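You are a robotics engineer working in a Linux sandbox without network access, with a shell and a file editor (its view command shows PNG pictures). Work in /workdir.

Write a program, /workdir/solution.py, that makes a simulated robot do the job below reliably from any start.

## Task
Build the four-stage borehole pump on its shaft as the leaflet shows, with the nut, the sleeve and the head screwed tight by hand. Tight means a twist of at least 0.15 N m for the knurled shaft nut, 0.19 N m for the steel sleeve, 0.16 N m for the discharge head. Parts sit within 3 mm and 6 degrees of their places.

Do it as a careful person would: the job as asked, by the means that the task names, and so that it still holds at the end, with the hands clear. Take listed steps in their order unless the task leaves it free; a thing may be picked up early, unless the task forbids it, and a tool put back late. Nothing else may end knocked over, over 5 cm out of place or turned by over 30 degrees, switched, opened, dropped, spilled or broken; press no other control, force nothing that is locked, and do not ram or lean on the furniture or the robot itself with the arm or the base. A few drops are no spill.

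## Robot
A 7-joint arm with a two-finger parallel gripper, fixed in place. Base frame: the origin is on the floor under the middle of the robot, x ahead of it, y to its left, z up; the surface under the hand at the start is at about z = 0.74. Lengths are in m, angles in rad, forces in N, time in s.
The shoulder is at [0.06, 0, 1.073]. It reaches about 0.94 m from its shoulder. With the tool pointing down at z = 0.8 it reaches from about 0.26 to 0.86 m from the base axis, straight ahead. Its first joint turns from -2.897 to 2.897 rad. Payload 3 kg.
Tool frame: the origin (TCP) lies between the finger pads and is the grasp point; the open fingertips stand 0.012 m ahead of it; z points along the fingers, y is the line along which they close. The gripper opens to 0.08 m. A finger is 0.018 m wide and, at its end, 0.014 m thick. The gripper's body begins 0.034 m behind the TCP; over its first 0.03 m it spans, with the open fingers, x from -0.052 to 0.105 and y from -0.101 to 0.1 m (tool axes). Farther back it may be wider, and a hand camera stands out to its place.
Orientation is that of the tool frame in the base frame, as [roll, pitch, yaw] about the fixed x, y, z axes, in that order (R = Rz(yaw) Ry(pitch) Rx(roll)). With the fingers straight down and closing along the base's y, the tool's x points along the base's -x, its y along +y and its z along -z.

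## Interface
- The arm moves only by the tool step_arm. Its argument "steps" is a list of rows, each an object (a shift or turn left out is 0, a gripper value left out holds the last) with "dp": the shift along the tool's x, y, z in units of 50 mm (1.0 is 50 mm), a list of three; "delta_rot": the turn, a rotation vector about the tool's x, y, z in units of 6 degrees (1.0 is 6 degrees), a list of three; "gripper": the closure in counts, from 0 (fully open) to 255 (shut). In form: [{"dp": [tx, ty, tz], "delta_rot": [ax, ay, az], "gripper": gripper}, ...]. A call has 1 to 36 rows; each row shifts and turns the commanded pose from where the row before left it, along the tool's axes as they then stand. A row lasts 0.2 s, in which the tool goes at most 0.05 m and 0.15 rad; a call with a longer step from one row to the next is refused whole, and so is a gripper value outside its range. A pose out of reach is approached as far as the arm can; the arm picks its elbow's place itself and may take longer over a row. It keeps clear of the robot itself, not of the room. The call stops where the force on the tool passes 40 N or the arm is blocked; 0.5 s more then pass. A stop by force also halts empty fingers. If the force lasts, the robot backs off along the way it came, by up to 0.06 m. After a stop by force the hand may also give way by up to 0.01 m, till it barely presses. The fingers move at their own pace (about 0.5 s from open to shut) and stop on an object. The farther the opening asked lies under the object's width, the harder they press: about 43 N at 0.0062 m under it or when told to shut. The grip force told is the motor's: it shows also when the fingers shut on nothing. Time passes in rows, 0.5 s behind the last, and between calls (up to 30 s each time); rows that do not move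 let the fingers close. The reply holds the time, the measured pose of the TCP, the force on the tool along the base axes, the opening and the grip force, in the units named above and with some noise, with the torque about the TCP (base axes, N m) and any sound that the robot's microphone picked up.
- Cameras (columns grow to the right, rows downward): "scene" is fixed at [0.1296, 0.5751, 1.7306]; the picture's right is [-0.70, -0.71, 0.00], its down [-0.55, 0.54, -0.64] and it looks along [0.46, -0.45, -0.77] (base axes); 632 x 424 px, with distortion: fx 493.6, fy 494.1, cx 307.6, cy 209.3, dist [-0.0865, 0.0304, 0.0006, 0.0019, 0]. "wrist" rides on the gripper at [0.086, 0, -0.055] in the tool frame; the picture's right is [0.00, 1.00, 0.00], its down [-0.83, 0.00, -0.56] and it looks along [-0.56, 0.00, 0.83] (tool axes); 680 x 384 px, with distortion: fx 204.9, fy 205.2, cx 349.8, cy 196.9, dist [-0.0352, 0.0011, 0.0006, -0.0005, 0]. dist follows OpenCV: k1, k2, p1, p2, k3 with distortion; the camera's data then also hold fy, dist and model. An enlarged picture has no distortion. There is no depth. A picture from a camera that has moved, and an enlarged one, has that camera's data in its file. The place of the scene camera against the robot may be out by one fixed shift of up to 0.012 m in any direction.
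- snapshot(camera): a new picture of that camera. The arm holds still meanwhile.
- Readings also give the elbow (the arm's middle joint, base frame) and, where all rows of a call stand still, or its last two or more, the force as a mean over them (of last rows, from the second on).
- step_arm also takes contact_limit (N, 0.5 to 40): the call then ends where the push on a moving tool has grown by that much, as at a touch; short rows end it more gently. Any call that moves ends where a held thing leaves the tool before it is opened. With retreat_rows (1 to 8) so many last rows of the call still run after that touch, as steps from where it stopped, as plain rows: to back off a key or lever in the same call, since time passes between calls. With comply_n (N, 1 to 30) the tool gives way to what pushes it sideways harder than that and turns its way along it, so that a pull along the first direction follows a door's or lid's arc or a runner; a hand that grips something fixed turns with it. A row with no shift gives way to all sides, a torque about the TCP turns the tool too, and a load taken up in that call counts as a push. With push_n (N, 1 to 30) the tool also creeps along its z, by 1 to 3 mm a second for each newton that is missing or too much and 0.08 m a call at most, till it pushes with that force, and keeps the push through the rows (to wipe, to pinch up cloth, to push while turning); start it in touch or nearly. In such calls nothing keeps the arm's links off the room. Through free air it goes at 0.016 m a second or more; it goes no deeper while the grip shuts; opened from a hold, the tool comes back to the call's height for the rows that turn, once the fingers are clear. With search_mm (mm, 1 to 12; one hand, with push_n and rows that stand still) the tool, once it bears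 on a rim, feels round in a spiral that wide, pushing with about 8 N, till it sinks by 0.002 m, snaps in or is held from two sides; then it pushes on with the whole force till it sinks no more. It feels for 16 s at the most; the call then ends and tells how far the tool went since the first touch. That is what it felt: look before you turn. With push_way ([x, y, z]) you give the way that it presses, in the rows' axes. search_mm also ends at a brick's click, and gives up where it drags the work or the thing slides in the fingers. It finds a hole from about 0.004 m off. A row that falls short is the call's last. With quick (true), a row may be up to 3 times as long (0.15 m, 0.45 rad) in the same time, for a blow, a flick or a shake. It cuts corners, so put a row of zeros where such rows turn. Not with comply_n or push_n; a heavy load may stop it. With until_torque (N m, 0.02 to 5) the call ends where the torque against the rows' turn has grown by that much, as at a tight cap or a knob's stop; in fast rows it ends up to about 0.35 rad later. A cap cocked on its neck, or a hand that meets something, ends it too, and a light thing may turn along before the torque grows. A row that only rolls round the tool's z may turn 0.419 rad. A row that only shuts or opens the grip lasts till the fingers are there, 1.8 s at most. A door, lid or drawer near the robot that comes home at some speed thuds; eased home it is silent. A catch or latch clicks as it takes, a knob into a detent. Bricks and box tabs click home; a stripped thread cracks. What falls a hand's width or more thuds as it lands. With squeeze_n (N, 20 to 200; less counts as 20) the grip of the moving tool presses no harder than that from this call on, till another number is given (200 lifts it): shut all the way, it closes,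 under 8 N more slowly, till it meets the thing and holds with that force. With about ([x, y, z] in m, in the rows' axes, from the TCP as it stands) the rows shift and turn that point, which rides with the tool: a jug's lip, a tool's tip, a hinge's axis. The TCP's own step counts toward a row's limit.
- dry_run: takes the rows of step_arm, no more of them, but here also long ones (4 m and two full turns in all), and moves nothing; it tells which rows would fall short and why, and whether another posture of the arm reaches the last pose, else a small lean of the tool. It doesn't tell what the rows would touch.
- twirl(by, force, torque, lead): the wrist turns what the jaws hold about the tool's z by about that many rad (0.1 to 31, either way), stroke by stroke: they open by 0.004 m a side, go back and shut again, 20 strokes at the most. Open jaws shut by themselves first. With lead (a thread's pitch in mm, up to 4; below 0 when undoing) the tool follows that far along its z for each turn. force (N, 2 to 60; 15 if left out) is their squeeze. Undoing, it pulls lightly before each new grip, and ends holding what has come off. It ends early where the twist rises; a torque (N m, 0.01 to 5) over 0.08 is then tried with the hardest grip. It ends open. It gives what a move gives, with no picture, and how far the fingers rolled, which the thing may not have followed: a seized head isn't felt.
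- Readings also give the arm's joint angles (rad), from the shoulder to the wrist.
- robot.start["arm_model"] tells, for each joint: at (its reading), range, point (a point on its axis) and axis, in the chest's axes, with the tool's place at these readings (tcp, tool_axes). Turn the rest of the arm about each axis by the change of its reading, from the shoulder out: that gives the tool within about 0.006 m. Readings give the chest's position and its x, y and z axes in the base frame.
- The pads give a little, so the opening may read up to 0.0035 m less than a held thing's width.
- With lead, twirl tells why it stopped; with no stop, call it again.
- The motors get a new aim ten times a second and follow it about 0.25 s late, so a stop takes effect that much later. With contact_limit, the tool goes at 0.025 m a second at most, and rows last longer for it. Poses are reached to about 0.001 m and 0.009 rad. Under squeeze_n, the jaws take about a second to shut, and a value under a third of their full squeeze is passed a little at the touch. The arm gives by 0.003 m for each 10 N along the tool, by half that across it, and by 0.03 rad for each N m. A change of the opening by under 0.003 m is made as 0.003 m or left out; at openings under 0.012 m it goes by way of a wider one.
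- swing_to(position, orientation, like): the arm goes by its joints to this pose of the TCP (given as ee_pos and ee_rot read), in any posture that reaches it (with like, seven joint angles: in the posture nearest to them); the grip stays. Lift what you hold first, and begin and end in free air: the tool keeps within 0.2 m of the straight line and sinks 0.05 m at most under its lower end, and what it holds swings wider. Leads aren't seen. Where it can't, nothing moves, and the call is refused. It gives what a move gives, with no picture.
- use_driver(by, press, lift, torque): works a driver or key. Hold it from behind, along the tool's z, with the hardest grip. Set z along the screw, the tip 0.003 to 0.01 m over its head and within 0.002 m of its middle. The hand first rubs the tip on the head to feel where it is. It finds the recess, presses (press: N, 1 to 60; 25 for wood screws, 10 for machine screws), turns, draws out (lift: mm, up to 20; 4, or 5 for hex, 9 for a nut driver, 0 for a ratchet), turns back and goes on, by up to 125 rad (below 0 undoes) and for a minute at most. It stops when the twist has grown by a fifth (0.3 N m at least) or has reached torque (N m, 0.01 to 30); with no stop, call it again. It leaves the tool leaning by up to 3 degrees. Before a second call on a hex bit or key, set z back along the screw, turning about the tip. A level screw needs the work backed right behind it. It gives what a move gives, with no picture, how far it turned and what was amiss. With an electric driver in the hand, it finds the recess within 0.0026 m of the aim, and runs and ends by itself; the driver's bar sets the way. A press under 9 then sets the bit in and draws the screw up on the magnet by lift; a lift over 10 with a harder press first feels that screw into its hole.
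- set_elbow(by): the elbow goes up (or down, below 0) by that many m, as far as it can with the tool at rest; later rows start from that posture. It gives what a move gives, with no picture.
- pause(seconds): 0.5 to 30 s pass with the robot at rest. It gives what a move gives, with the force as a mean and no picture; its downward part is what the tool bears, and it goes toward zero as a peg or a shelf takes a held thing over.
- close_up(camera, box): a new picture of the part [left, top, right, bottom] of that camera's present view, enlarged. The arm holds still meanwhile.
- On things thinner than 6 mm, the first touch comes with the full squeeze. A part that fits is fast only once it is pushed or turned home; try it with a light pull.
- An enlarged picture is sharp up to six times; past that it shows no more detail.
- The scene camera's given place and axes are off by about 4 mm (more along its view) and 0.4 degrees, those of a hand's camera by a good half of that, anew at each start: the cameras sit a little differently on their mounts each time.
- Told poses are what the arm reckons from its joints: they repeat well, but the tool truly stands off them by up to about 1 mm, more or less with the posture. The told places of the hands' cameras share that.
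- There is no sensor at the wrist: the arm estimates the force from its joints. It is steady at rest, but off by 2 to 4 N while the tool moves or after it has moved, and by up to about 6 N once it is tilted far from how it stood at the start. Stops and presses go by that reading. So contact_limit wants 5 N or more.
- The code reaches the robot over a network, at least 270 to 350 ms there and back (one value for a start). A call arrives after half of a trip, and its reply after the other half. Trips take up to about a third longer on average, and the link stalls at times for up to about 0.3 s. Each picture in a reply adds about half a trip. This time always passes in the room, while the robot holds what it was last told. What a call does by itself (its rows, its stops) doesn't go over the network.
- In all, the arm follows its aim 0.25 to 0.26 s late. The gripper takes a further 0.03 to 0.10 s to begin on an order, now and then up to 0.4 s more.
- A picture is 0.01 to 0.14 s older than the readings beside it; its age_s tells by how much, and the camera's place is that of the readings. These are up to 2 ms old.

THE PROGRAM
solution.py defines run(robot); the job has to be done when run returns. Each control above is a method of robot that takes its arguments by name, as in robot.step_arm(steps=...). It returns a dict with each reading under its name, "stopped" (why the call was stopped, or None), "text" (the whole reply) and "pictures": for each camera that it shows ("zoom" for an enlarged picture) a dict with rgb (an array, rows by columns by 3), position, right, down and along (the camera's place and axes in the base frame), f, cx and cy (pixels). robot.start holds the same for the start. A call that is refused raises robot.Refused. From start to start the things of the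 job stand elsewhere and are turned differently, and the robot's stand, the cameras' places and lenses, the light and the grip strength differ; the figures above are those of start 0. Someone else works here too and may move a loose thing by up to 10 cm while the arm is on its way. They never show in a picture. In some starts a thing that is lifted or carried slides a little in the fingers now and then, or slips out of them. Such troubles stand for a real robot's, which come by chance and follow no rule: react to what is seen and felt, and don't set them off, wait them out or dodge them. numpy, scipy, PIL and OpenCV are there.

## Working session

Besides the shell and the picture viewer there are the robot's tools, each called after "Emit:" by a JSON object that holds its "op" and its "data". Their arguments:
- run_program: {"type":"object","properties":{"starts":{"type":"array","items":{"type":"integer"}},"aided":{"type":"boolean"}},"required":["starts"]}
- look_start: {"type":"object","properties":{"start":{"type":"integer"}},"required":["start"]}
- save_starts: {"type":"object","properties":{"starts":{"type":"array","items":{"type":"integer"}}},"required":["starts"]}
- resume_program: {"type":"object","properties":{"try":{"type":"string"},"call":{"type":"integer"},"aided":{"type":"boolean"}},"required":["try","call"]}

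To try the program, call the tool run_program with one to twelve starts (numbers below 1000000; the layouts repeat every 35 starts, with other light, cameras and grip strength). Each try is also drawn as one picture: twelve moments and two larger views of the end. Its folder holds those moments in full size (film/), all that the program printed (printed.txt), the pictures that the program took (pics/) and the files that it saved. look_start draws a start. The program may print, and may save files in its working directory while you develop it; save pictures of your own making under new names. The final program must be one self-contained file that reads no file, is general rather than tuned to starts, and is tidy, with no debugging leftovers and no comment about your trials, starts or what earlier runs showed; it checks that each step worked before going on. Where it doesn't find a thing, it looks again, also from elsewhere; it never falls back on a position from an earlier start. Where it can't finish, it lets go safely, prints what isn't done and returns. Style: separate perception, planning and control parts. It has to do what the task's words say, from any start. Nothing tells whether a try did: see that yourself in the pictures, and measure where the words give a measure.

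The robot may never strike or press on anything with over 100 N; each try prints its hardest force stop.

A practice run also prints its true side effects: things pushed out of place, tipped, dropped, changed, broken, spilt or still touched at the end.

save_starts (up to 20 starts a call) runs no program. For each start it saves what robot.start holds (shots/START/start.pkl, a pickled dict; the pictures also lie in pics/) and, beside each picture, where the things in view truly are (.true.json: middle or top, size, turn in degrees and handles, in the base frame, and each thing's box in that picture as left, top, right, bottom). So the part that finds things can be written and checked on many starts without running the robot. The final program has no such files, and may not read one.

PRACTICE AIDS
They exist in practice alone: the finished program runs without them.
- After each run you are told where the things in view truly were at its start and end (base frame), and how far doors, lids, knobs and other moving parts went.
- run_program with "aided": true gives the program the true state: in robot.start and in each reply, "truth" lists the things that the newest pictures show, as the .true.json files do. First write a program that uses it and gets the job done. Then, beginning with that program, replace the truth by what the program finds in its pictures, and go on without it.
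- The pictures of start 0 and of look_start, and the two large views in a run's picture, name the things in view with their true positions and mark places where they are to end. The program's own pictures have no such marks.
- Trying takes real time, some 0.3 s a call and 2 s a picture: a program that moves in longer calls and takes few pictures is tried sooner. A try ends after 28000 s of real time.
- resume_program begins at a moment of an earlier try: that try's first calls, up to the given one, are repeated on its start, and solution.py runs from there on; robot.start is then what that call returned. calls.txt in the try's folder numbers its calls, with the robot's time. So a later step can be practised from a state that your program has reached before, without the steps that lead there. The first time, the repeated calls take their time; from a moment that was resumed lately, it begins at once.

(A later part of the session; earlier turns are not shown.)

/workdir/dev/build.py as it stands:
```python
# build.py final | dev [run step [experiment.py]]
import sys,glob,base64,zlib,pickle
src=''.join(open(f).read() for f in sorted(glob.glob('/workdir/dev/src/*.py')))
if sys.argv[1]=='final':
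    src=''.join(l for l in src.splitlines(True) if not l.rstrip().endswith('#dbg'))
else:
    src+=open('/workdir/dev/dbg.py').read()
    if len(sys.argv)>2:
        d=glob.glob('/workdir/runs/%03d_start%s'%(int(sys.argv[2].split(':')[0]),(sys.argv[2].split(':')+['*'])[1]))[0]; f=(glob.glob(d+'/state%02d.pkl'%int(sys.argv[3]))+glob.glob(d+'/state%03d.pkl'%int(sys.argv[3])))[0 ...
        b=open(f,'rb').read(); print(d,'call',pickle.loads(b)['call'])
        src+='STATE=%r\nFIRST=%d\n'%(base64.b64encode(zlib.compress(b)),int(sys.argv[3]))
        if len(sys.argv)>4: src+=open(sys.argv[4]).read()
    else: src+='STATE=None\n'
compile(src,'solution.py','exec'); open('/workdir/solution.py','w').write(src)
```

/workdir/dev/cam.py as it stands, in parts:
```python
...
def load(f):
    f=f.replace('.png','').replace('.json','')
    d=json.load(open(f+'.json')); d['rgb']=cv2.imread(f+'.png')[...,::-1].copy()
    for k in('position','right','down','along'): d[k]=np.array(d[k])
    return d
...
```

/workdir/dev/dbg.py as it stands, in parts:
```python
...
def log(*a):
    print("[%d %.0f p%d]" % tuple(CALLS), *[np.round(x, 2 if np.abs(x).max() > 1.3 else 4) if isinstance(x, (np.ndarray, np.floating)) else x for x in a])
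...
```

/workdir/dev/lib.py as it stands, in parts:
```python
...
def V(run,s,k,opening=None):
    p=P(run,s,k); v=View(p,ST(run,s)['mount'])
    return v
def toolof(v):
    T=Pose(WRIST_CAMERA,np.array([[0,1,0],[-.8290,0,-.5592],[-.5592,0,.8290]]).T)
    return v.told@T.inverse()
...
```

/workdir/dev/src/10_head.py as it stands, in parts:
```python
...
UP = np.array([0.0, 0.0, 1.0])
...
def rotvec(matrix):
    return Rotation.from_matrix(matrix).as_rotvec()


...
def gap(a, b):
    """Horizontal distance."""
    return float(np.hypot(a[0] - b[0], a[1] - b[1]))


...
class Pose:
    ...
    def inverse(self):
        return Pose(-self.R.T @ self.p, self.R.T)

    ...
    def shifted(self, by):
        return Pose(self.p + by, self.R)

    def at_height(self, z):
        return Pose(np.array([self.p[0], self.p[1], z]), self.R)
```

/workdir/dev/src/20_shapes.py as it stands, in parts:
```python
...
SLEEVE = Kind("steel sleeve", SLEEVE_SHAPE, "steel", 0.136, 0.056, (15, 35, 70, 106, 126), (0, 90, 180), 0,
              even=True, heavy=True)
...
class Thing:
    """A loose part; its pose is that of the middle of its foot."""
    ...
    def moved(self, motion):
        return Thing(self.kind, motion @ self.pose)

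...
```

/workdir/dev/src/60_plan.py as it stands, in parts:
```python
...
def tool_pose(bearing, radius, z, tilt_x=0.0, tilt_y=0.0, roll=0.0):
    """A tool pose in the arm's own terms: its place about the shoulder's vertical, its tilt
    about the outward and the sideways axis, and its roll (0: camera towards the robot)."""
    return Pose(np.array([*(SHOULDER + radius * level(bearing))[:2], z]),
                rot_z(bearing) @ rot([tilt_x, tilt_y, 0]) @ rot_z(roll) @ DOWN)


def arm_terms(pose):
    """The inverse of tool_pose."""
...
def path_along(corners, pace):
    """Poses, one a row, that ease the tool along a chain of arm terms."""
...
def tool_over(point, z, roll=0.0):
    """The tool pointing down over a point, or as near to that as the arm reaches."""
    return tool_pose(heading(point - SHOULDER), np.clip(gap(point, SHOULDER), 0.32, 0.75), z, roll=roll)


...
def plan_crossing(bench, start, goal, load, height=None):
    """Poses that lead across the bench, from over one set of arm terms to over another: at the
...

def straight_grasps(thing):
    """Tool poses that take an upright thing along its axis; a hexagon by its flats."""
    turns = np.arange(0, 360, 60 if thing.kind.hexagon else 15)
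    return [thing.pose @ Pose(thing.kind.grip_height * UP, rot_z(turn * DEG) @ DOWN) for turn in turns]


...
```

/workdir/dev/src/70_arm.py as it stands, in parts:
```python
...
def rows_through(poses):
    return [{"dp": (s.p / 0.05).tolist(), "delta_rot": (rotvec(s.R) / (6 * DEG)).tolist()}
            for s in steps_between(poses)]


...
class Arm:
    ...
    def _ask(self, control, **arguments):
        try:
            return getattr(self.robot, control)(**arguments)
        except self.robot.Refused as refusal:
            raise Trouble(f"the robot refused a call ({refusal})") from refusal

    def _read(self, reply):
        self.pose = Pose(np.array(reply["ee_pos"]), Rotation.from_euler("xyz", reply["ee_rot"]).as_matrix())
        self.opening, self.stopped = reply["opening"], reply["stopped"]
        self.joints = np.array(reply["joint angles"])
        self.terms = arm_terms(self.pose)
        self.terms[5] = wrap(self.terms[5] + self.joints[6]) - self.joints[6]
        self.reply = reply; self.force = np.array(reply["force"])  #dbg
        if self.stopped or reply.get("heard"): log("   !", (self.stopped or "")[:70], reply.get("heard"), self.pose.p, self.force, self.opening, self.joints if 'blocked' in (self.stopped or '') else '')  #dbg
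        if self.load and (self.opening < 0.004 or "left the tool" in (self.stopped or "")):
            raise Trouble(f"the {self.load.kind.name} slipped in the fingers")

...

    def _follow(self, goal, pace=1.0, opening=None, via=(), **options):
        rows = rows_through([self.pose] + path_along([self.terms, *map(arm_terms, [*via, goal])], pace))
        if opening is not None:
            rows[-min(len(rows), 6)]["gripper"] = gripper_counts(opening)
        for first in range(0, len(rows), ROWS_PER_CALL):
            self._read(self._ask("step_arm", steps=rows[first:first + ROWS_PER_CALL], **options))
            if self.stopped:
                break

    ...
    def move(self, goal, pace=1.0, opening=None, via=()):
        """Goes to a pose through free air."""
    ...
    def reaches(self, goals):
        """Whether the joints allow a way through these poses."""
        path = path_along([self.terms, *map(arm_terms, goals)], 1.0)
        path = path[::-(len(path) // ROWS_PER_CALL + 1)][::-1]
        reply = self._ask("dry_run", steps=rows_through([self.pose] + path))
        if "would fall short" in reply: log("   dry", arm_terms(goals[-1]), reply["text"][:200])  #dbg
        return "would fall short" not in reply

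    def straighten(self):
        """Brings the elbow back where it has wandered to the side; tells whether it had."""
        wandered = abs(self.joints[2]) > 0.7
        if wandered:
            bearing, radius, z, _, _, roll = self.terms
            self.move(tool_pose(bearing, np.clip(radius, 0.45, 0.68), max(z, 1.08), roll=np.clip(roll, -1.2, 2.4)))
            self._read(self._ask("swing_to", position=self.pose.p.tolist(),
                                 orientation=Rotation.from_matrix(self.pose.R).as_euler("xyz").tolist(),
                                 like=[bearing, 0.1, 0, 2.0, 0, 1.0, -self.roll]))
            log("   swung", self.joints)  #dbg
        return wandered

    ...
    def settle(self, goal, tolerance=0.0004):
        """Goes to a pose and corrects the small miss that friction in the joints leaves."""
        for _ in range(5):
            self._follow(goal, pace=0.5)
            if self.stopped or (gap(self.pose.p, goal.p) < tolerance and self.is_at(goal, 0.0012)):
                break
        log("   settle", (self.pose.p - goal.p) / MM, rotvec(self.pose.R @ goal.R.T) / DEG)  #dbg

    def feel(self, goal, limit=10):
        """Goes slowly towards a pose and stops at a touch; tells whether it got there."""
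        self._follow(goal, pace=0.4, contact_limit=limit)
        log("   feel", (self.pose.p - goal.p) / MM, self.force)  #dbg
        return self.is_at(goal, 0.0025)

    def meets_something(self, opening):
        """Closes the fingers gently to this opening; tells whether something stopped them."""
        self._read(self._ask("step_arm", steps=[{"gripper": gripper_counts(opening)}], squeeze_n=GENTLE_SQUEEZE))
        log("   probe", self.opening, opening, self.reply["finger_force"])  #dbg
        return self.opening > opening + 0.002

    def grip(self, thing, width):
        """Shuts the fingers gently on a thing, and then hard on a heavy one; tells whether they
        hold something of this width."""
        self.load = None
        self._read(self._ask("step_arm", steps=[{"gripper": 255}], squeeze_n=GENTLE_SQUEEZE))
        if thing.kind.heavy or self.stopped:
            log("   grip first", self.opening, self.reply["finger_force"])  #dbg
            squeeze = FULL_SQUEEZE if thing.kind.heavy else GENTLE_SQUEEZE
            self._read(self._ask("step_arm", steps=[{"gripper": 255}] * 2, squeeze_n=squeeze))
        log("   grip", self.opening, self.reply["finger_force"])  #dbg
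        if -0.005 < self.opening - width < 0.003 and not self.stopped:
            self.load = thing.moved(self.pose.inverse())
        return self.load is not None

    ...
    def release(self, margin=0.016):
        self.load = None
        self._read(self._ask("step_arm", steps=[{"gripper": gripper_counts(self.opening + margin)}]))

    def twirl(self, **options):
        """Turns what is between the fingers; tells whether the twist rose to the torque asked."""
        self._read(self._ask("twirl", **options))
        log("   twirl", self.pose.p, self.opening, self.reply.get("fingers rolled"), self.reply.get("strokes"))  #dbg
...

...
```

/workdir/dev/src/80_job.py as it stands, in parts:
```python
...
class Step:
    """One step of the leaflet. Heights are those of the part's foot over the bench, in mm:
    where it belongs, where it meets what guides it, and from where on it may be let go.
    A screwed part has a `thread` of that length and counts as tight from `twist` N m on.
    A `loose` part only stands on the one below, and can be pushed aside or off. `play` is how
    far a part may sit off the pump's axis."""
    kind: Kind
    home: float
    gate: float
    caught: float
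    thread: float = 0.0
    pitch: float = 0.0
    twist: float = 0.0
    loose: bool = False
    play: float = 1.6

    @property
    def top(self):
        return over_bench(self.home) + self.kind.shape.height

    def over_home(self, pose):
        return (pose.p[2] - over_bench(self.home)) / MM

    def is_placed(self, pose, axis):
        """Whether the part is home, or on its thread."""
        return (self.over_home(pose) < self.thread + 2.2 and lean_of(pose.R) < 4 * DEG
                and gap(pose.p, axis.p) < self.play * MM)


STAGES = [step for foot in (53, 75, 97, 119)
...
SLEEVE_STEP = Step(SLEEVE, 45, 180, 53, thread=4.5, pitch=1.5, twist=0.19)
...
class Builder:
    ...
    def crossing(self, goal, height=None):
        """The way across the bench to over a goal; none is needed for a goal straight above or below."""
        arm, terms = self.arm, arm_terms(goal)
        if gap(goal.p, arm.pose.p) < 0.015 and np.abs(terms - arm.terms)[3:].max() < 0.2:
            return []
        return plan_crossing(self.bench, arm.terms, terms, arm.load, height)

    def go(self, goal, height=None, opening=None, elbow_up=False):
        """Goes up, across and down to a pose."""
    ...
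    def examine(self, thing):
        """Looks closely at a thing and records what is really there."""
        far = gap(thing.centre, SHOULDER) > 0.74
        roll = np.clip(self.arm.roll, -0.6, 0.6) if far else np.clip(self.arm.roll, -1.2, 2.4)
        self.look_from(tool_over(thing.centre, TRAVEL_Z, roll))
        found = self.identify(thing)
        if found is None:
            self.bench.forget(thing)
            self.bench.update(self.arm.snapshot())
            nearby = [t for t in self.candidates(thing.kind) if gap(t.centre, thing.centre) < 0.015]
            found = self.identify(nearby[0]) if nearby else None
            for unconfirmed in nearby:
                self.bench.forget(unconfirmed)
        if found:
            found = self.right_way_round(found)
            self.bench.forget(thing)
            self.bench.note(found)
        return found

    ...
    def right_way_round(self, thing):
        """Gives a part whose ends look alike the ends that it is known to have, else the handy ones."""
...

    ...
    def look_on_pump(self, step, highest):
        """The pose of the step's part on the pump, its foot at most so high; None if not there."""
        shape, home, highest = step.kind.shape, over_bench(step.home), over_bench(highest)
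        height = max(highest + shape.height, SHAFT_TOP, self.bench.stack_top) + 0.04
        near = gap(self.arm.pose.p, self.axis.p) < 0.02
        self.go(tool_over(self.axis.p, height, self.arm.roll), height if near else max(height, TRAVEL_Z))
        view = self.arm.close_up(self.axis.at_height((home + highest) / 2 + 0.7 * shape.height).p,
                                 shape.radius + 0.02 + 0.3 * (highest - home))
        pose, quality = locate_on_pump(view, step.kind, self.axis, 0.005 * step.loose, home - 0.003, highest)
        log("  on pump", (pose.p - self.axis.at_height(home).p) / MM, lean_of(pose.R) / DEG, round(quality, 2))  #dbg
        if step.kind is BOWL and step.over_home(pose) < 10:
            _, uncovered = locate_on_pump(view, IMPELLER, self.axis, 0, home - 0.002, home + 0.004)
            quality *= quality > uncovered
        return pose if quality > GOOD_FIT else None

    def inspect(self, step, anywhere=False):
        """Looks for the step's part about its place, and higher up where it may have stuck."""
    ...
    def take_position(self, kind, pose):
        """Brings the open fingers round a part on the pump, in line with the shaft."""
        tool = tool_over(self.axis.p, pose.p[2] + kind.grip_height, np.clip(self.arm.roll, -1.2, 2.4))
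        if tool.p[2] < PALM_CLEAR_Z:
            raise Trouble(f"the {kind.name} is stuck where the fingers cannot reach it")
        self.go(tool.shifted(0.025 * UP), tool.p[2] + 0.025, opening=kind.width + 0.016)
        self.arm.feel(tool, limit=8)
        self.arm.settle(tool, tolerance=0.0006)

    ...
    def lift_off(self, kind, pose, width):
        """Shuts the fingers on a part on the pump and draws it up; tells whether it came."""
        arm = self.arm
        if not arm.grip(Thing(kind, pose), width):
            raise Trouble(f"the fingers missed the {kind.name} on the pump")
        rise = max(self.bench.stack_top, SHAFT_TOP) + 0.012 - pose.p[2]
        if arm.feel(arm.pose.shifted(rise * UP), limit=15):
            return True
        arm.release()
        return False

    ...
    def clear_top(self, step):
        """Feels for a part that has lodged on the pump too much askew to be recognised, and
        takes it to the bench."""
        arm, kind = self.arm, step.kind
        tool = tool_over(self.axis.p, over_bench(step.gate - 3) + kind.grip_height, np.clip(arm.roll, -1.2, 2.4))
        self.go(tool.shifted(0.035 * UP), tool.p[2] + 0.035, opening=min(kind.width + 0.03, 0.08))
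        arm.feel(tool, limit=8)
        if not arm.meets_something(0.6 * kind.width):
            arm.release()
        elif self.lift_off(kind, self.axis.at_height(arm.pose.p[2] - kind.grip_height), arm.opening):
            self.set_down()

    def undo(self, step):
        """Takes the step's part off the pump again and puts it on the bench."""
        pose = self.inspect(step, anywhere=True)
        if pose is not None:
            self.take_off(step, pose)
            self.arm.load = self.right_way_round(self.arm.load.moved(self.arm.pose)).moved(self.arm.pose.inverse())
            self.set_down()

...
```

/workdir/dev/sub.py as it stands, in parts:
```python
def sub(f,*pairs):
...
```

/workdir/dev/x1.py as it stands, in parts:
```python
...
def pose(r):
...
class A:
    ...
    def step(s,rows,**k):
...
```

View /tmp/a.png

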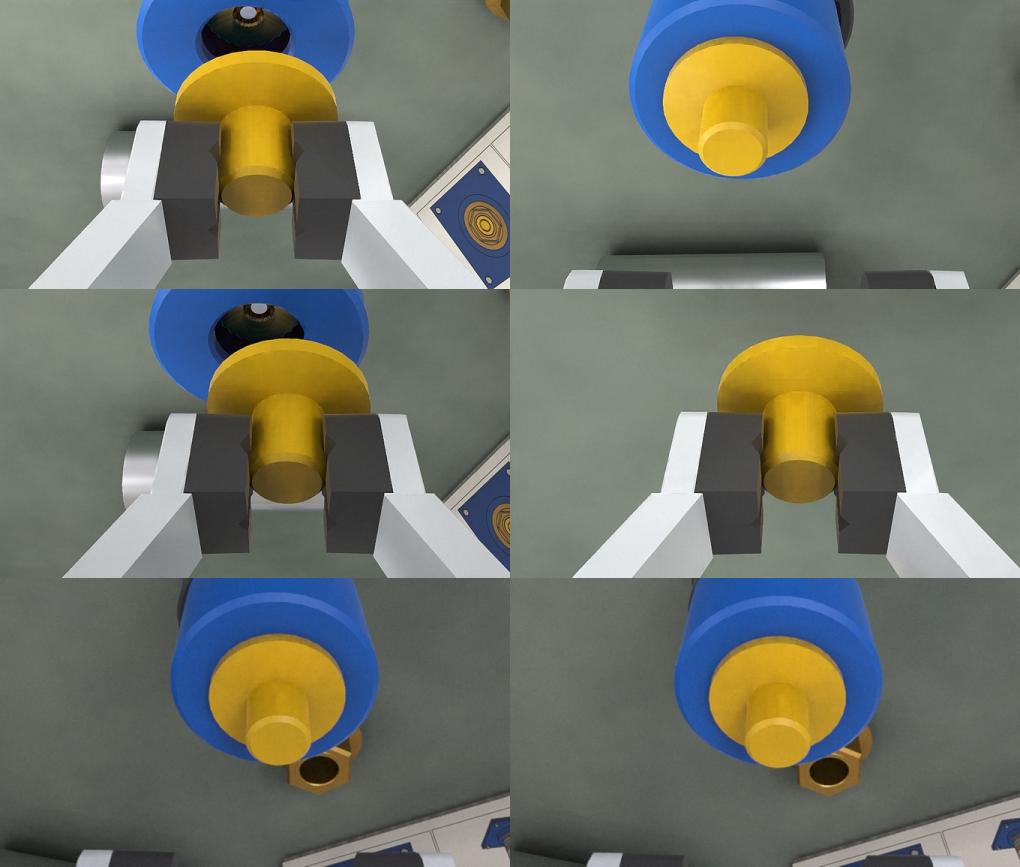

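```bash
cd /workdir && cat > /tmp/y5.py <<'E'
exec(open('/workdir/dev/lib.py').read())
out=[]
for d in sorted(glob.glob('runs/0[3-4]*_start*')):
    r=int(d[5:8]); s=int(d.split('start')[1])
    if r not in (33,34,36,38,45): continue
    L=open(d+'/printed.txt').read().splitlines()
    cur=None;foot=None;hand=None
    for i,l in enumerate(L):
        m=re.search(r'STEP \d+ (\w+ \w+)',l)
        if m: cur=m[1]
        m=re.search(r'foot at (\S+)',l)
        if m: foot=float(m[1]); fl=L[i-1]
        m=re.search(r'in hand \[\s*(\S+)\s+(\S+)\s+(\S+?)\s*\]',l)
        if m: hand=[float(x) for x in m.groups()]
        m=re.search(r'p(\d+)\]   on pump \[\s*(\S+)\s+(\S+)\s+(\S+?)\s*\] (\S+) (\S+)',l)
        if m and foot:
            if cur in('check valve','valve seat'):
                t=toolof(V(r,s,int(m[1]))); o=np.array([float(m[2]),float(m[3]),0])@t.R
                out.append((cur[-4:],d[5:],round(o[0],1),round(o[1],1),float(m[4]),foot,hand[1],re.findall(r'\[([^\[]*)\]\s*$',fl)))
            foot=None
for k in('seat','alve'):
    a=np.array([o[2:7] for o in out if o[0]==k]); print(k,len(a),'mean',a.mean(0).round(2),'sd',a.std(0).round(2))
for o in sorted([o for o in out if o[0]=='alve'],key=lambda o:-abs(o[3]))[:14]: print(o)
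E
python3 /tmp/y5.py
```

```text
seat 36 mean [  0.03  -0.01  -0.21 140.75   0.01] sd [0.33 0.5  0.21 0.31 0.75]
alve 40 mean [  0.88  -0.31   0.83 172.74   0.04] sd [0.54 1.66 0.25 0.37 0.84]
('alve', '045_start89', np.float64(0.2), np.float64(-6.1), 0.4, 172.83, 0.7566, ['1.2 1.9 0.2'])
('alve', '034_start13', np.float64(0.6), np.float64(-5.5), 0.91, 173.11, 0.0622, ['-1.6  1.7  2.3'])
('alve', '038_start47', np.float64(0.3), np.float64(-5.2), 1.06, 172.63, 0.2313, ['1.1 0.3 1.2'])
('alve', '045_start52', np.float64(0.6), np.float64(3.7), 1.25, 172.75, 0.5285, [' 0.9 -0.9  2.3'])
('alve', '045_start52', np.float64(0.1), np.float64(1.4), 0.99, 173.46, -1.86, [' 1.4 -0.9  1.1'])
('alve', '045_start83', np.float64(0.8), np.float64(-1.0), 0.7714, 172.64, 0.5138, [' 0.2 -0.2  0.5'])
('alve', '038_start47', np.float64(0.0), np.float64(0.6), 1.0412, 172.79, 0.137, ['0.1 0.  4.1'])
('alve', '045_start37', np.float64(1.6), np.float64(-0.6), 0.82, 172.43, 0.1508, [' 1.  -0.5  1.1'])
('alve', '033_start6', np.float64(2.2), np.float64(0.5), 0.71, 172.55, 0.3755, [' 1.5  1.6 -0.2'])
('alve', '033_start8', np.float64(0.6), np.float64(-0.5), 0.6636, 172.75, 0.505, [' 0.7 -1.   2. '])
('alve', '036_start2', np.float64(1.2), np.float64(0.5), 0.6596, 172.32, -1.1364, ['-0.4  0.   0.7'])
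('alve', '038_start38', np.float64(0.5), np.float64(-0.5), 0.4962, 172.72, -0.8543, ['0.2 0.6 2.6'])
('alve', '045_start71', np.float64(0.9), np.float64(-0.5), 1.0428, 172.77, 1.5, ['1.3 2.2 2.8'])
('alve', '034_start13', np.float64(1.7), np.float64(0.4), 0.81, 171.94, -0.18, ['-0.2  1.5  0.4'])
```

```bash
cd /workdir && cat dev/sub.py && cat > /tmp/e1.py <<'E'
exec(open('/workdir/dev/sub.py').read())
sub('70_arm.py',
('''    def _follow(self, goal, pace=1.0, opening=None, via=(), **options):
        rows = rows_through([self.pose] + path_along([self.terms, *map(arm_terms, [*via, goal])], pace))
''','''    @property
    def easy_roll(self):
        """The roll nearest to the present one that is well within the wrist's range."""
        return np.clip(self.roll, -1.2, 2.4)

    def _path_through(self, poses, pace):
        corners = np.array([self.terms, *map(arm_terms, poses)])
        corners[:, 5] = np.unwrap(corners[:, 5])
        return path_along(corners, pace)

    def _follow(self, goal, pace=1.0, opening=None, via=(), **options):
        rows = rows_through([self.pose] + self._path_through([*via, goal], pace))
'''),
("path = path_along([self.terms, *map(arm_terms, goals)], 1.0)","path = self._path_through(goals, 1.0)"),
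('''            bearing, radius, z, _, _, roll = self.terms
            self.move(tool_pose(bearing, np.clip(radius, 0.45, 0.68), max(z, 1.08), roll=np.clip(roll, -1.2, 2.4)))
''','''            bearing, radius, z = self.terms[:3]
            self.move(tool_pose(bearing, np.clip(radius, 0.45, 0.68), max(z, 1.08), roll=self.easy_roll))
'''),
("        return self.opening > opening + 0.002\n",'        return self.reply["finger_force"] > 8\n'),
('''        self.reply = reply; self.force = np.array(reply["force"])  #dbg
''','''        self.reply = reply; self.force = np.array(reply["force"])  #dbg
'''),
('''        self.opening, self.stopped = reply["opening"], reply["stopped"]
''','''        self.opening, self.squeeze, self.stopped = reply["opening"], reply["finger_force"], reply["stopped"]
'''),
('return self.reply["finger_force"] > 8','return self.squeeze > 8'),
('''            self.load = thing.moved(self.pose.inverse())
''','''            self.load = between_pads(thing.moved(self.pose.inverse()))
'''),
)
sub('60_plan.py',
('''def straight_grasps(thing):''','''def between_pads(load):
    """A load as the closing fingers leave it: its axis midway between them."""
    axis = load.pose.R[:, 2]
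    nearest = load.pose.p - axis * (load.pose.p @ axis)
    return load.moved(Pose(-nearest * [0, 1, 0]))


def straight_grasps(thing):'''))
sub('80_job.py',
('''        if gap(goal.p, arm.pose.p) < 0.015 and np.abs(terms - arm.terms)[3:].max() < 0.2:
            return []
        return plan_crossing(self.bench, arm.terms, terms, arm.load, height)''',
'''        if gap(goal.p, arm.pose.p) < 0.015 and np.linalg.norm(rotvec(goal.R @ arm.pose.R.T)) < 0.2:
            return []
        return plan_crossing(self.bench, arm.terms, arm_terms(goal), arm.load, height)'''),
("        arm, terms = self.arm, arm_terms(goal)\n","        arm = self.arm\n"),
("if far else np.clip(self.arm.roll, -1.2, 2.4)","if far else self.arm.easy_roll"),
("self.go(tool_over(self.axis.p, height, self.arm.roll),","self.go(tool_over(self.axis.p, height, self.arm.easy_roll),"),
("kind.grip_height, np.clip(self.arm.roll, -1.2, 2.4))","kind.grip_height, self.arm.easy_roll)"),
("kind.grip_height, np.clip(arm.roll, -1.2, 2.4))","kind.grip_height, arm.easy_roll)"),
('''        if not arm.grip(Thing(kind, pose), width):
            raise''','''        if not arm.grip(self.right_way_round(Thing(kind, pose)), width):
            arm.release()
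            raise'''),
('''            self.arm.load = self.right_way_round(self.arm.load.moved(self.arm.pose)).moved(self.arm.pose.inverse())
''',''),
)
E
python3 /tmp/e1.py && grep -n "1.2, 2.4" dev/src/*.py; ls dev/exp; cat dev/exp/lodged.py; ls runs/045_start83/state4*
```

```text
def sub(f,*pairs):
    f='/workdir/dev/src/'+f; s=open(f).read()
    for a,b in pairs:
        if isinstance(a,tuple):
            i=s.index(a[0]); j=s.index(a[1],i) if a[1] else len(s); s=s[:i]+b+s[j:]
        else:
            assert a in s,a
            s=s.replace(a,b)
    open(f,'w').write(s)
dev/src/70_arm.py:56:        return np.clip(self.roll, -1.2, 2.4)
flip.py
flipnut.py
head1.py
head2.py
head3.py
lodged.py
nut.py
one.py
stand.py
tip.py
unflip.py
def experiment(b):
    b.unchecked = True
    del STEPS[b.done + 1:]
    b.assemble(); b.withdraw()
runs/045_start83/state430.pkl
runs/045_start83/state454.pkl
runs/045_start83/state468.pkl
runs/045_start83/state489.pkl
```

```bash
cd /workdir && cat > dev/exp/pull.py <<'E'
def experiment(b):
    arm=b.arm; step=SLEEVE_STEP
    arm.release(0.07)
    def short(r): log("    ->", r["ee_pos"], r["force"], r["torque"], r["opening"], (r["stopped"] or "")[:60], r.get("heard"))
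    pose=b.inspect(step)
    b.take_position(SLEEVE,pose)
    arm.grip(Thing(SLEEVE,pose),0.056)
    for k in range(4):
        arm._read(arm._ask("step_arm",steps=[{"dp":[0,0,-0.03]},{},{},{}])); short(arm.reply)
    for k in range(8):
        arm._read(arm._ask("step_arm",steps=[{"delta_rot":[0,0,-1.3]}]*3+[{},{},{}])); short(arm.reply)
    for k in range(4):
        arm._read(arm._ask("step_arm",steps=[{"dp":[0,0,-0.03]},{},{},{}])); short(arm.reply)
E
python3 dev/build.py dev 45:83 489 dev/exp/pull.py
```

```text
/workdir/runs/045_start83 call 489
```

Emit:
{"op": "resume_program", "data": {"try": "045_start83", "call": 489}}

```text
start 83: the program ran to its end; ended at 1175 s after 25 calls; force stops 0; side effects: bh sleeve is still touched; picture: runs/046_start83/film.png
truly, at the start (base frame, m): stage impeller middle [0.517, -0.239, 0.751], turned 18.0 degrees; diffuser bowl middle [0.726, -0.229, 0.751], turned 5.0 degrees; stage impeller middle [0.689, -0.14, 0.751], turned 97.0 degrees; diffuser bowl middle [0.591, -0.316, 0.751], turned 91.0 degrees; stage impeller middle [0.481, -0.12, 0.751], turned 171.0 degrees; diffuser bowl middle [0.407, -0.23, 0.751], turned -113.0 degrees; stage impeller middle [0.646, -0.236, 0.751], turned -12.0 degrees; diffuser bowl middle [0.562, -0.441, 0.751], turned -76.0 degrees; shaft bush middle [0.584, 0.036, 0.746], turned 56.0 degrees; valve seat middle [0.653, 0.165, 0.758], turned -120.0 degrees; check valve middle [0.653, 0.012, 0.752], turned 47.0 degrees; knurled shaft nut middle [0.776, -0.09, 0.746], turned 90.0 degrees; steel sleeve middle [0.605, -0.554, 0.768], turned -10.0 degrees; discharge head middle [0.717, -0.395, 0.759], turned 39.0 degrees
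truly, at the end (base frame, m): valve seat middle [0.605, -0.151, 0.899], turned -131.0 degrees; check valve middle [0.605, -0.151, 0.925], turned 37.0 degrees; steel sleeve middle [0.605, -0.151, 0.871], turned -110.0 degrees; discharge head middle [0.573, 0.078, 0.759], turned 68.0 degrees; leaflet middle [0.928, -0.02, 0.873], turned -85.0 degrees
p2]     -> [0.6049, -0.1512, 0.93] [1.1, 1.3, -2.0] [0.02, 0.13, -0.06] 0.0551  None
[511 1170 p2]     -> [0.6049, -0.1511, 0.9315] [1.3, 1.1, -2.7] [-0.16, 0.13, -0.08] 0.0551  None
[512 1172 p2]     -> [0.6048, -0.1508, 0.9332] [0.9, 0.2, -3.1] [-0.06, -0.02, -0.14] 0.0551  None
[513 1173 p2]     -> [0.6051, -0.1508, 0.935] [1.1, 0.2, -2.6] [-0.08, -0.04, -0.14] 0.0551  None
[514 1175 p2]     -> [0.6049, -0.1505, 0.9359] [1.5, 0.4, -2.8] [-0.13, 0.03, -0.11] 0.0551  None
END [514, 1174.8, 2]
```

```bash
cd /workdir && cut -c1-170 runs/046_start83/printed.txt
```

```text
[489 0 p0]    ! stopped in row 4: the held thing left the tool; the commanded pose is  None [ 0.6058 -0.1508  0.9583] [ 0.7  0.  -0.3] 0.0052 
[493 1138 p2]   on pump [0.12 0.13 4.24] 0.048800490866073874 0.97
[495 1142 p2]    feel [0.034  0.0799 0.0632] [ 0.3 -0.3 -0.8]
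[496 1143 p2]    settle [0.034  0.0799 0.2632] [0.0082 0.0218 0.0309]
[497 1145 p2]    grip first 0.0551 29.0
[498 1146 p2]    grip 0.0551 29.4
[499 1148 p2]     -> [0.6044, -0.1514, 0.9253] [-1.9, 1.1, -1.9] [0.1, 0.1, 0.05] 0.0551  None
[500 1149 p2]     -> [0.6052, -0.152, 0.9272] [0.1, -0.4, -3.9] [0.08, 0.06, -0.09] 0.0551  None
[501 1151 p2]     -> [0.6052, -0.1519, 0.9284] [0.0, -0.1, -3.4] [0.01, 0.13, -0.09] 0.0551  None
[502 1153 p2]     -> [0.6049, -0.1519, 0.9299] [-0.4, -0.4, -3.0] [0.06, 0.02, -0.15] 0.0551  None
[503 1155 p2]     -> [0.6051, -0.1518, 0.9297] [0.2, 0.4, -3.1] [0.02, -0.05, -0.1] 0.0551  None
[504 1157 p2]     -> [0.6052, -0.1516, 0.9303] [-0.5, 1.1, -3.7] [-0.22, -0.09, -0.02] 0.0551  None
[505 1159 p2]     -> [0.6054, -0.1514, 0.9302] [-1.0, -0.1, -4.1] [0.14, -0.04, -0.23] 0.0551  None
[506 1161 p2]     -> [0.6051, -0.1517, 0.9302] [0.8, 1.5, -3.3] [-0.1, 0.18, 0.01] 0.0551  None
[507 1163 p2]     -> [0.6053, -0.1516, 0.93] [0.7, 1.4, -3.6] [-0.15, 0.11, 0.02] 0.0551  None
[508 1165 p2]     -> [0.6046, -0.1518, 0.9302] [0.2, -0.2, -3.3] [0.2, -0.05, -0.14] 0.0551  None
[509 1167 p2]     -> [0.6054, -0.1521, 0.9303] [0.8, 1.6, -2.9] [0.08, 0.31, -0.2] 0.0551  None
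[510 1168 p2]     -> [0.6049, -0.1512, 0.93] [1.1, 1.3, -2.0] [0.02, 0.13, -0.06] 0.0551  None
[511 1170 p2]     -> [0.6049, -0.1511, 0.9315] [1.3, 1.1, -2.7] [-0.16, 0.13, -0.08] 0.0551  None
[512 1172 p2]     -> [0.6048, -0.1508, 0.9332] [0.9, 0.2, -3.1] [-0.06, -0.02, -0.14] 0.0551  None
[513 1173 p2]     -> [0.6051, -0.1508, 0.935] [1.1, 0.2, -2.6] [-0.08, -0.04, -0.14] 0.0551  None
[514 1175 p2]     -> [0.6049, -0.1505, 0.9359] [1.5, 0.4, -2.8] [-0.13, 0.03, -0.11] 0.0551  None
END [514, 1174.8, 2]                                                                                                                                                      
```

```bash
cd /workdir && cat > dev/exp/pull.py <<'E'
def experiment(b):
    arm=b.arm; step=SLEEVE_STEP
    arm.release(0.07)
    def short(r): log("    ->", r["ee_pos"], r["force"], r["torque"], r["opening"], (r["stopped"] or "")[:60], r.get("heard"))
    pose=b.inspect(step)
    for trial in range(3):
        b.take_position(SLEEVE,pose)
        arm.twirl(by=-6, force=25, torque=6 * step.twist, lead=-step.pitch)
        b.take_position(SLEEVE,pose)
        arm.grip(Thing(SLEEVE,pose),0.056)
        start=arm.pose
        for k in range(3):
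            arm._read(arm._ask("step_arm",steps=[{"dp":[0,0,-0.03]},{},{},{}])); short(arm.reply)
        for k in range(4):
            arm._read(arm._ask("step_arm",steps=[{"delta_rot":[0,0,-1.3],"dp":[0,0,-0.004]}]*3+[{},{},{}])); short(arm.reply)
        for k in range(2):
            arm._read(arm._ask("step_arm",steps=[{"dp":[0,0,-0.03]},{},{},{}])); short(arm.reply)
        arm.feel(arm.pose.at_height(start.p[2]),limit=8)
        arm.release()
E
python3 dev/build.py dev 45:83 489 dev/exp/pull.py
```

```text
/workdir/runs/045_start83 call 489
```

Emit:
{"op": "resume_program", "data": {"try": "045_start83", "call": 489}}

```text
start 83: the program ran to its end; ended at 1345 s after 68 calls; force stops 0; side effects: none; picture: runs/047_start83/film.png
truly, at the start (base frame, m): stage impeller middle [0.517, -0.239, 0.751], turned 18.0 degrees; diffuser bowl middle [0.726, -0.229, 0.751], turned 5.0 degrees; stage impeller middle [0.689, -0.14, 0.751], turned 97.0 degrees; diffuser bowl middle [0.591, -0.316, 0.751], turned 91.0 degrees; stage impeller middle [0.481, -0.12, 0.751], turned 171.0 degrees; diffuser bowl middle [0.407, -0.23, 0.751], turned -113.0 degrees; stage impeller middle [0.646, -0.236, 0.751], turned -12.0 degrees; diffuser bowl middle [0.562, -0.441, 0.751], turned -76.0 degrees; shaft bush middle [0.584, 0.036, 0.746], turned 56.0 degrees; valve seat middle [0.653, 0.165, 0.758], turned -120.0 degrees; check valve middle [0.653, 0.012, 0.752], turned 47.0 degrees; knurled shaft nut middle [0.776, -0.09, 0.746], turned 90.0 degrees; steel sleeve middle [0.605, -0.554, 0.768], turned -10.0 degrees; discharge head middle [0.717, -0.395, 0.759], turned 39.0 degrees
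truly, at the end (base frame, m): 
[-0.17, -0.09, 0.05] 0.0551  None
[552 1337 p2]     -> [0.6054, -0.1506, 0.9308] [0.9, 1.0, -3.1] [-0.01, 0.02, -0.07] 0.0551  None
[553 1339 p2]     -> [0.6052, -0.1511, 0.9318] [0.9, 0.8, -2.8] [-0.09, 0.1, -0.08] 0.0551  None
[554 1340 p2]     -> [0.6052, -0.151, 0.9328] [1.1, 0.8, -3.2] [-0.09, 0.16, -0.1] 0.0551  None
[555 1342 p2]     -> [0.6054, -0.1509, 0.9341] [1.0, 0.6, -3.4] [0.04, 0.16, -0.15] 0.0551  None
[556 1343 p2]    feel [-0.4  0.4  0. ] [ 0.3  2.5 -4.2]
END [557, 1344.6, 2]
```

```bash
cd /workdir && grep -vE "settle|grip first" runs/047_start83/printed.txt | cut -c1-150
```

```text
[489 0 p0]    ! stopped in row 4: the held thing left the tool; the commanded pose is  None [ 0.6058 -0.1508  0.9583] [ 0.7  0.  -0.3] 0.0052 
[493 1138 p2]   on pump [0.08 0.17 4.19] 0.013591710725507524 0.97
[495 1142 p2]    feel [ 0.434   0.0799 -0.4941] [ 0.7 -0.3 -0.9]
[499 1183 p2]    twirl [ 0.6038 -0.1519  0.9293] 0.0697 -6.004 4
[501 1186 p2]    feel [ 0.234   0.0799 -0.2941] [0.3 1.5 2.1]
[504 1190 p2]    grip 0.0559 36.3
[505 1192 p2]     -> [0.6045, -0.1509, 0.925] [-1.4, 3.2, -0.9] [-0.15, -0.05, -0.23] 0.0559  None
[506 1193 p2]     -> [0.6056, -0.1517, 0.927] [0.4, 1.1, -2.1] [-0.17, 0.1, -0.2] 0.0559  None
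[507 1195 p2]     -> [0.6051, -0.1516, 0.9292] [1.1, 1.1, -2.2] [-0.04, 0.2, -0.25] 0.0556  None
[508 1197 p2]     -> [0.6051, -0.1515, 0.9296] [-0.5, 1.1, -3.0] [-0.17, 0.07, -0.17] 0.0556  None
[509 1199 p2]     -> [0.6056, -0.1512, 0.9305] [-0.2, 0.7, -3.3] [-0.18, 0.11, 0.12] 0.0556  None
[510 1201 p2]     -> [0.6055, -0.1513, 0.9314] [1.1, 0.0, -2.7] [-0.06, 0.14, -0.19] 0.0556  None
[511 1203 p2]     -> [0.6056, -0.1511, 0.9312] [1.8, 0.7, -3.5] [-0.12, 0.18, -0.06] 0.0556  None
[512 1205 p2]     -> [0.6055, -0.1509, 0.9324] [1.2, 1.0, -3.6] [-0.22, 0.14, -0.07] 0.0556  None
[513 1206 p2]     -> [0.6056, -0.1509, 0.9344] [1.1, 1.1, -3.4] [-0.21, 0.12, -0.18] 0.0556  None
[514 1208 p2]    feel [ 0.1 -0.2  1.2] [ 0.9  0.7 -2.1]
[518 1214 p2]    feel [-0.166   0.2799 -0.1941] [0.8 0.8 0.4]
[520 1250 p2]    twirl [ 0.605  -0.1522  0.9302] 0.0707 -6.004 3
[522 1253 p2]    feel [ 0.034   0.0799 -0.0941] [ 0.7  1.3 -0.5]
[525 1257 p2]    grip 0.0556 28.5
[526 1259 p2]     -> [0.6049, -0.1514, 0.9254] [0.9, 1.4, -3.4] [-0.17, 0.14, 0.03] 0.0556  None
[527 1260 p2]     -> [0.6051, -0.1519, 0.9272] [1.0, 0.9, -4.0] [-0.12, 0.03, -0.01] 0.0556  None
[528 1262 p2]     -> [0.6051, -0.1517, 0.9281] [0.8, 1.1, -4.1] [-0.16, -0.09, -0.09] 0.0556  None
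[529 1264 p2]     -> [0.6052, -0.1515, 0.9289] [0.5, 0.3, -4.5] [-0.02, 0.06, 0.01] 0.0556  None
[530 1266 p2]     -> [0.6052, -0.1516, 0.9299] [1.1, -0.8, -3.6] [0.0, 0.16, -0.01] 0.0556  None
[531 1268 p2]     -> [0.6055, -0.1513, 0.9309] [0.4, 0.6, -2.4] [-0.1, 0.04, -0.11] 0.0556  None
[532 1270 p2]     -> [0.6051, -0.1516, 0.9318] [-0.1, 0.8, -2.7] [-0.08, 0.03, -0.18] 0.0556  None
[533 1272 p2]     -> [0.6054, -0.1513, 0.9326] [-0.1, 0.9, -2.7] [-0.12, 0.01, -0.19] 0.0556  None
[534 1273 p2]     -> [0.6053, -0.1516, 0.9338] [-0.2, 1.0, -3.1] [-0.15, -0.07, -0.23] 0.0556  None
[535 1275 p2]    feel [0.1 1.  0.2] [-0.3  4.3 -3.7]
[539 1283 p2]    feel [-0.066  -0.0201 -0.2941] [0.5 0.8 1. ]
[541 1318 p2]    twirl [ 0.6044 -0.1494  0.9299] 0.0712 -6.004 3
[543 1322 p2]    feel [-0.066  -0.0201 -0.2941] [-0.7  0.8 -0.8]
[546 1326 p2]    grip 0.0551 29.0
[547 1327 p2]     -> [0.6046, -0.1511, 0.9254] [-1.5, -1.4, -5.5] [-0.26, 0.1, -0.06] 0.0551  None
[548 1329 p2]     -> [0.6053, -0.1504, 0.9272] [-0.3, -0.2, -4.6] [-0.22, 0.26, -0.09] 0.0551  None
[549 1330 p2]     -> [0.6056, -0.1503, 0.9286] [-0.1, 0.3, -4.9] [-0.13, 0.14, -0.17] 0.0551  None
[550 1332 p2]     -> [0.6048, -0.1509, 0.9294] [0.3, 0.6, -4.1] [-0.09, -0.06, -0.05] 0.0551  None
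[551 1334 p2]     -> [0.605, -0.1505, 0.9298] [-0.2, 0.6, -4.3] [-0.17, -0.09, 0.05] 0.0551  None
[552 1337 p2]     -> [0.6054, -0.1506, 0.9308] [0.9, 1.0, -3.1] [-0.01, 0.02, -0.07] 0.0551  None
[553 1339 p2]     -> [0.6052, -0.1511, 0.9318] [0.9, 0.8, -2.8] [-0.09, 0.1, -0.08] 0.0551  None
[554 1340 p2]     -> [0.6052, -0.151, 0.9328] [1.1, 0.8, -3.2] [-0.09, 0.16, -0.1] 0.0551  None
[555 1342 p2]     -> [0.6054, -0.1509, 0.9341] [1.0, 0.6, -3.4] [0.04, 0.16, -0.15] 0.0551  None
[556 1343 p2]    feel [-0.4  0.4  0. ] [ 0.3  2.5 -4.2]
END [557, 1344.6, 2]                                                                                                                                  
```

```bash
cd /workdir && grep -E "^\[(48[3-9]|51[89]|52[0-7]|53[7-9]|54[0-6]|70[89]|71[0-8]|72[4-9]|73[0-3]|75[5-9]|76[0-8]|77[4-9]|78[01]) " runs/045_start83/printed.txt | grep -v "STEP" | cut -c1-170
```

```text
[483 1125 p105]   on pump [-0.31  0.32  4.18] 0.023304837708521164 0.98
[485 1129 p105]    feel [-0.766  -0.8201  0.5231] [1.2 0.3 0.6]
[486 1130 p105]    settle [ 0.134   0.2799 -0.4769] [0.012  0.0318 0.0602]
[487 1132 p105]    grip first 0.0554 28.6
[488 1133 p105]    grip 0.0554 29.2
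[489 1135 p105]    ! stopped in row 4: the held thing left the tool; the commanded pose is  None [ 0.606  -0.1509  0.9584] [ 0.7  0.  -0.3] 0.0052 
[518 1301 p114]   on pump [-0.11  0.41  4.  ] 0.07580892102733525 0.97
[520 1305 p114]    feel [-0.266   0.0799 -0.3987] [-0.3  0.   0.4]
[521 1306 p114]    settle [ 0.134  -0.0201  0.4013] [-0.0574  0.0912  0.0168]
[522 1308 p114]    grip first 0.0556 28.5
[523 1309 p114]    grip 0.0556 29.1
[524 1310 p114]    ! stopped in row 2: the force on the tool changed by as much as was aske None [ 0.6045 -0.1517  0.9243] [-1.3  0.9  0.8] 0.0554 
[524 1310 p114]    feel [   0.1   -0.3 -161.1] [-1.3  0.9  0.8]
[527 1313 p115]   on pump [-0.1   0.33  4.  ] 0.07754267879827081 0.97
[537 1390 p116]   on pump [0.1  0.17 3.9 ] 0.02085510099298333 0.96
[539 1394 p116]    feel [-0.566  -0.9201  0.3008] [1.  0.9 0.1]
[540 1395 p116]    settle [0.534  0.0799 0.3008] [ 0.302  -0.1659 -0.026 ]
[541 1397 p116]    grip first 0.0564 28.8
[542 1398 p116]    grip 0.0564 35.7
[543 1399 p116]    ! stopped in row 2: the force on the tool changed by as much as was aske None [ 0.6047 -0.1506  0.9238] [0.7 1.1 0.5] 0.0564 
[543 1399 p116]    feel [   0.    -0.1 -160.9] [0.7 1.1 0.5]
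[546 1402 p117]   on pump [0.1  0.18 3.78] 0.02361250604992739 0.95
[708 2032 p149]   on pump [0.01 0.42 4.09] 0.09062761479730815 0.97
[710 2036 p149]    feel [-0.166  -0.5201 -0.0874] [0.1 0.3 0.1]
[712 2038 p149]    settle [-0.066   0.0799 -0.0874] [ 0.1085 -0.3226 -0.0263]
[713 2040 p149]    grip first 0.0556 28.2
[714 2041 p149]    grip 0.0554 35.2
[715 2042 p149]    ! stopped in row 2: the force on the tool changed by as much as was aske None [ 0.6044 -0.1514  0.9245] [ 2.7  0.  -0.7] 0.0554 
[715 2042 p149]    feel [   0.     -0.2  -160.31] [ 2.7  0.  -0.7]
[718 2045 p150]   on pump [0.02 0.4  4.15] 0.08150033872175014 0.96
[724 2080 p151]   on pump [0.24 0.19 4.02] 0.08012774959427832 0.96
[726 2084 p151]    feel [-0.166  -0.1201 -0.4191] [ 0.4  1.1 -0.1]
[727 2085 p151]    settle [-0.166   0.0799  0.7809] [ 0.2376 -0.1618 -0.0049]
[728 2087 p151]    grip first 0.0559 28.8
[729 2088 p151]    grip 0.0559 35.7
[730 2089 p151]    ! stopped in row 2: the force on the tool changed by as much as was aske None [ 0.6043 -0.1509  0.9252] [-1.8  1.1  0.8] 0.0559 
[730 2089 p151]    feel [  -0.1    -0.1  -160.38] [-1.8  1.1  0.8]
[733 2092 p152]   on pump [0.13 0.16 4.19] 0.023592627170469286 0.97
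[755 2307 p156]   on pump [-0.16  0.54  4.1 ] 0.07566468658027402 0.98
[757 2311 p156]    feel [-0.466  -0.2201 -0.0967] [-0.2  0.4  0.5]
[762 2316 p156]    settle [0.634  0.0799 0.2033] [ 0.1211  0.2602 -0.2532]
[763 2318 p156]    grip first 0.0556 28.0
[764 2319 p156]    grip 0.0556 36.4
[765 2321 p156]    ! stopped in row 2: the force on the tool changed by as much as was aske None [ 0.6046 -0.1516  0.9248] [-0.5  1.4  1.1] 0.0551 
[765 2321 p156]    feel [  -0.1    0.  -160.3] [-0.5  1.4  1.1]
[768 2324 p157]   on pump [-0.07  0.38  4.2 ] 0.09738891547741575 0.98
[774 2392 p158]   on pump [-0.47  0.29  3.86] 0.13594540631453614 0.97
[776 2398 p158]    feel [ 0.134  -0.0201 -0.2637] [-0.7  1.9 -0.2]
[777 2398 p158]    settle [0.034  0.0799 0.2363] [-0.049  -0.1381 -0.089 ]
[778 2400 p158]    grip first 0.0554 29.1
[779 2401 p158]    grip 0.0554 29.1
[780 2409 p158]    feel [0.5    0.4    0.5637] [ 0.8  0.3 -3.8]
[781 2409 p158]   set down [-0.69  0.55  0.88 -0.   -0.    2.09] 0
```

```bash
cd /workdir && cat > dev/exp/pull.py <<'E'
def experiment(b):
    arm=b.arm; step=SLEEVE_STEP
    def short(r): log("    ->", r["ee_pos"], r["force"], r["torque"], r["opening"], (r["stopped"] or "")[:60], r.get("heard"))
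    for k in range(3):
        arm._read(arm._ask("step_arm",steps=[{"dp":[0,0,-0.03]},{},{},{}])); short(arm.reply)
    for k in range(6):
        arm._read(arm._ask("step_arm",steps=[{"delta_rot":[0,0,-1.3],"dp":[0,0,-0.004]}]*3+[{},{},{}])); short(arm.reply)
    for k in range(2):
        arm._read(arm._ask("step_arm",steps=[{"dp":[0,0,-0.03]},{},{},{}])); short(arm.reply)
E
python3 dev/build.py dev 45:83 489 dev/exp/pull.py
```

```text
/workdir/runs/045_start83 call 489
```

Emit:
{"op": "resume_program", "data": {"try": "045_start83", "call": 523}}

```text
start 83: the program ran to its end; ended at 1331 s after 12 calls; force stops 0; side effects: bh sleeve is still touched; picture: runs/048_start83/film.png
truly, at the start (base frame, m): stage impeller middle [0.517, -0.239, 0.751], turned 18.0 degrees; diffuser bowl middle [0.726, -0.229, 0.751], turned 5.0 degrees; stage impeller middle [0.689, -0.14, 0.751], turned 97.0 degrees; diffuser bowl middle [0.591, -0.316, 0.751], turned 91.0 degrees; stage impeller middle [0.481, -0.12, 0.751], turned 171.0 degrees; diffuser bowl middle [0.407, -0.23, 0.751], turned -113.0 degrees; stage impeller middle [0.646, -0.236, 0.751], turned -12.0 degrees; diffuser bowl middle [0.562, -0.441, 0.751], turned -76.0 degrees; shaft bush middle [0.584, 0.036, 0.746], turned 56.0 degrees; valve seat middle [0.653, 0.165, 0.758], turned -120.0 degrees; check valve middle [0.653, 0.012, 0.752], turned 47.0 degrees; knurled shaft nut middle [0.776, -0.09, 0.746], turned 90.0 degrees; steel sleeve middle [0.605, -0.554, 0.768], turned -10.0 degrees; discharge head middle [0.717, -0.395, 0.759], turned 39.0 degrees
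truly, at the end (base frame, m): valve seat middle [0.605, -0.152, 0.899], turned -137.0 degrees; check valve middle [0.605, -0.152, 0.925], turned 32.0 degrees; steel sleeve middle [0.606, -0.151, 0.87], turned -139.0 degrees; discharge head middle [0.573, 0.078, 0.759], turned 68.0 degrees; leaflet middle [0.928, -0.02, 0.873], turned -85.0 degrees
   -> [0.6053, -0.1515, 0.9313] [0.6, 0.2, -4.4] [-0.12, 0.04, -0.01] 0.0556  None
[498 1325 p1]     -> [0.6053, -0.1516, 0.9322] [-0.9, 1.3, -3.9] [-0.26, -0.04, -0.11] 0.0556  None
[499 1327 p1]     -> [0.6054, -0.1518, 0.9328] [-0.2, 0.0, -3.4] [-0.2, 0.12, -0.04] 0.0554  None
[500 1329 p1]     -> [0.6053, -0.152, 0.9341] [0.0, -0.1, -3.6] [-0.15, 0.17, -0.05] 0.0554  None
[501 1331 p1]     -> [0.6052, -0.1519, 0.9353] [-0.1, 0.1, -3.2] [-0.06, 0.14, -0.03] 0.0554  None
END [501, 1330.7, 1]
```

```bash
cd /workdir && grep -vE "settle|grip first" runs/048_start83/printed.txt | cut -c1-150
```

```text
[491 1311 p1]     -> [0.6045, -0.1515, 0.9254] [-2.8, 2.1, -4.1] [-0.03, -0.09, 0.15] 0.0556  None
[492 1313 p1]     -> [0.6051, -0.1523, 0.9274] [-1.1, 0.7, -3.0] [-0.11, -0.02, -0.02] 0.0556  None
[493 1314 p1]     -> [0.605, -0.1519, 0.9294] [-1.0, 0.7, -3.1] [-0.1, 0.03, -0.02] 0.0556  None
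[494 1316 p1]     -> [0.6051, -0.1517, 0.9292] [0.2, 0.4, -4.0] [-0.17, -0.04, -0.19] 0.0556  None
[495 1319 p1]     -> [0.6054, -0.1517, 0.9299] [1.1, 0.5, -3.5] [-0.12, 0.11, -0.11] 0.0556  None
[496 1321 p1]     -> [0.6054, -0.1517, 0.9307] [-0.2, 1.6, -3.6] [-0.26, 0.07, -0.21] 0.0556  None
[497 1323 p1]     -> [0.6053, -0.1515, 0.9313] [0.6, 0.2, -4.4] [-0.12, 0.04, -0.01] 0.0556  None
[498 1325 p1]     -> [0.6053, -0.1516, 0.9322] [-0.9, 1.3, -3.9] [-0.26, -0.04, -0.11] 0.0556  None
[499 1327 p1]     -> [0.6054, -0.1518, 0.9328] [-0.2, 0.0, -3.4] [-0.2, 0.12, -0.04] 0.0554  None
[500 1329 p1]     -> [0.6053, -0.152, 0.9341] [0.0, -0.1, -3.6] [-0.15, 0.17, -0.05] 0.0554  None
[501 1331 p1]     -> [0.6052, -0.1519, 0.9353] [-0.1, 0.1, -3.2] [-0.06, 0.14, -0.03] 0.0554  None
END [501, 1330.7, 1]                                                                                                                                  
```

```bash
cd /workdir && cat > dev/exp/pull.py <<'E'
def experiment(b):
    arm=b.arm; step=SLEEVE_STEP
    start=arm.pose
    for trial in range(12):
        slow=trial%2
        if slow: arm._follow(arm.pose.shifted(0.006*UP),pace=0.02,contact_limit=15); log("  slow",arm.pose.p,arm.force)
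        ok=arm.feel(arm.pose.shifted(0.16*UP),limit=15)
        log("TRIAL",slow,ok)
        if ok:
            arm.settle(start.shifted(0.125*UP)); arm.feel(start,limit=12)
        arm.release()
        pose=b.inspect(step)
        if pose is None: break
        b.take_position(SLEEVE,pose); arm.grip(Thing(SLEEVE,pose),0.056); start=arm.pose
E
sed -i 's/0.16\*UP/0.02*UP/; s/arm.settle(start.shifted(0.125\*UP)); //' dev/exp/pull.py
python3 dev/build.py dev 45:83 489 dev/exp/pull.py
```

```text
/workdir/runs/045_start83 call 489
```

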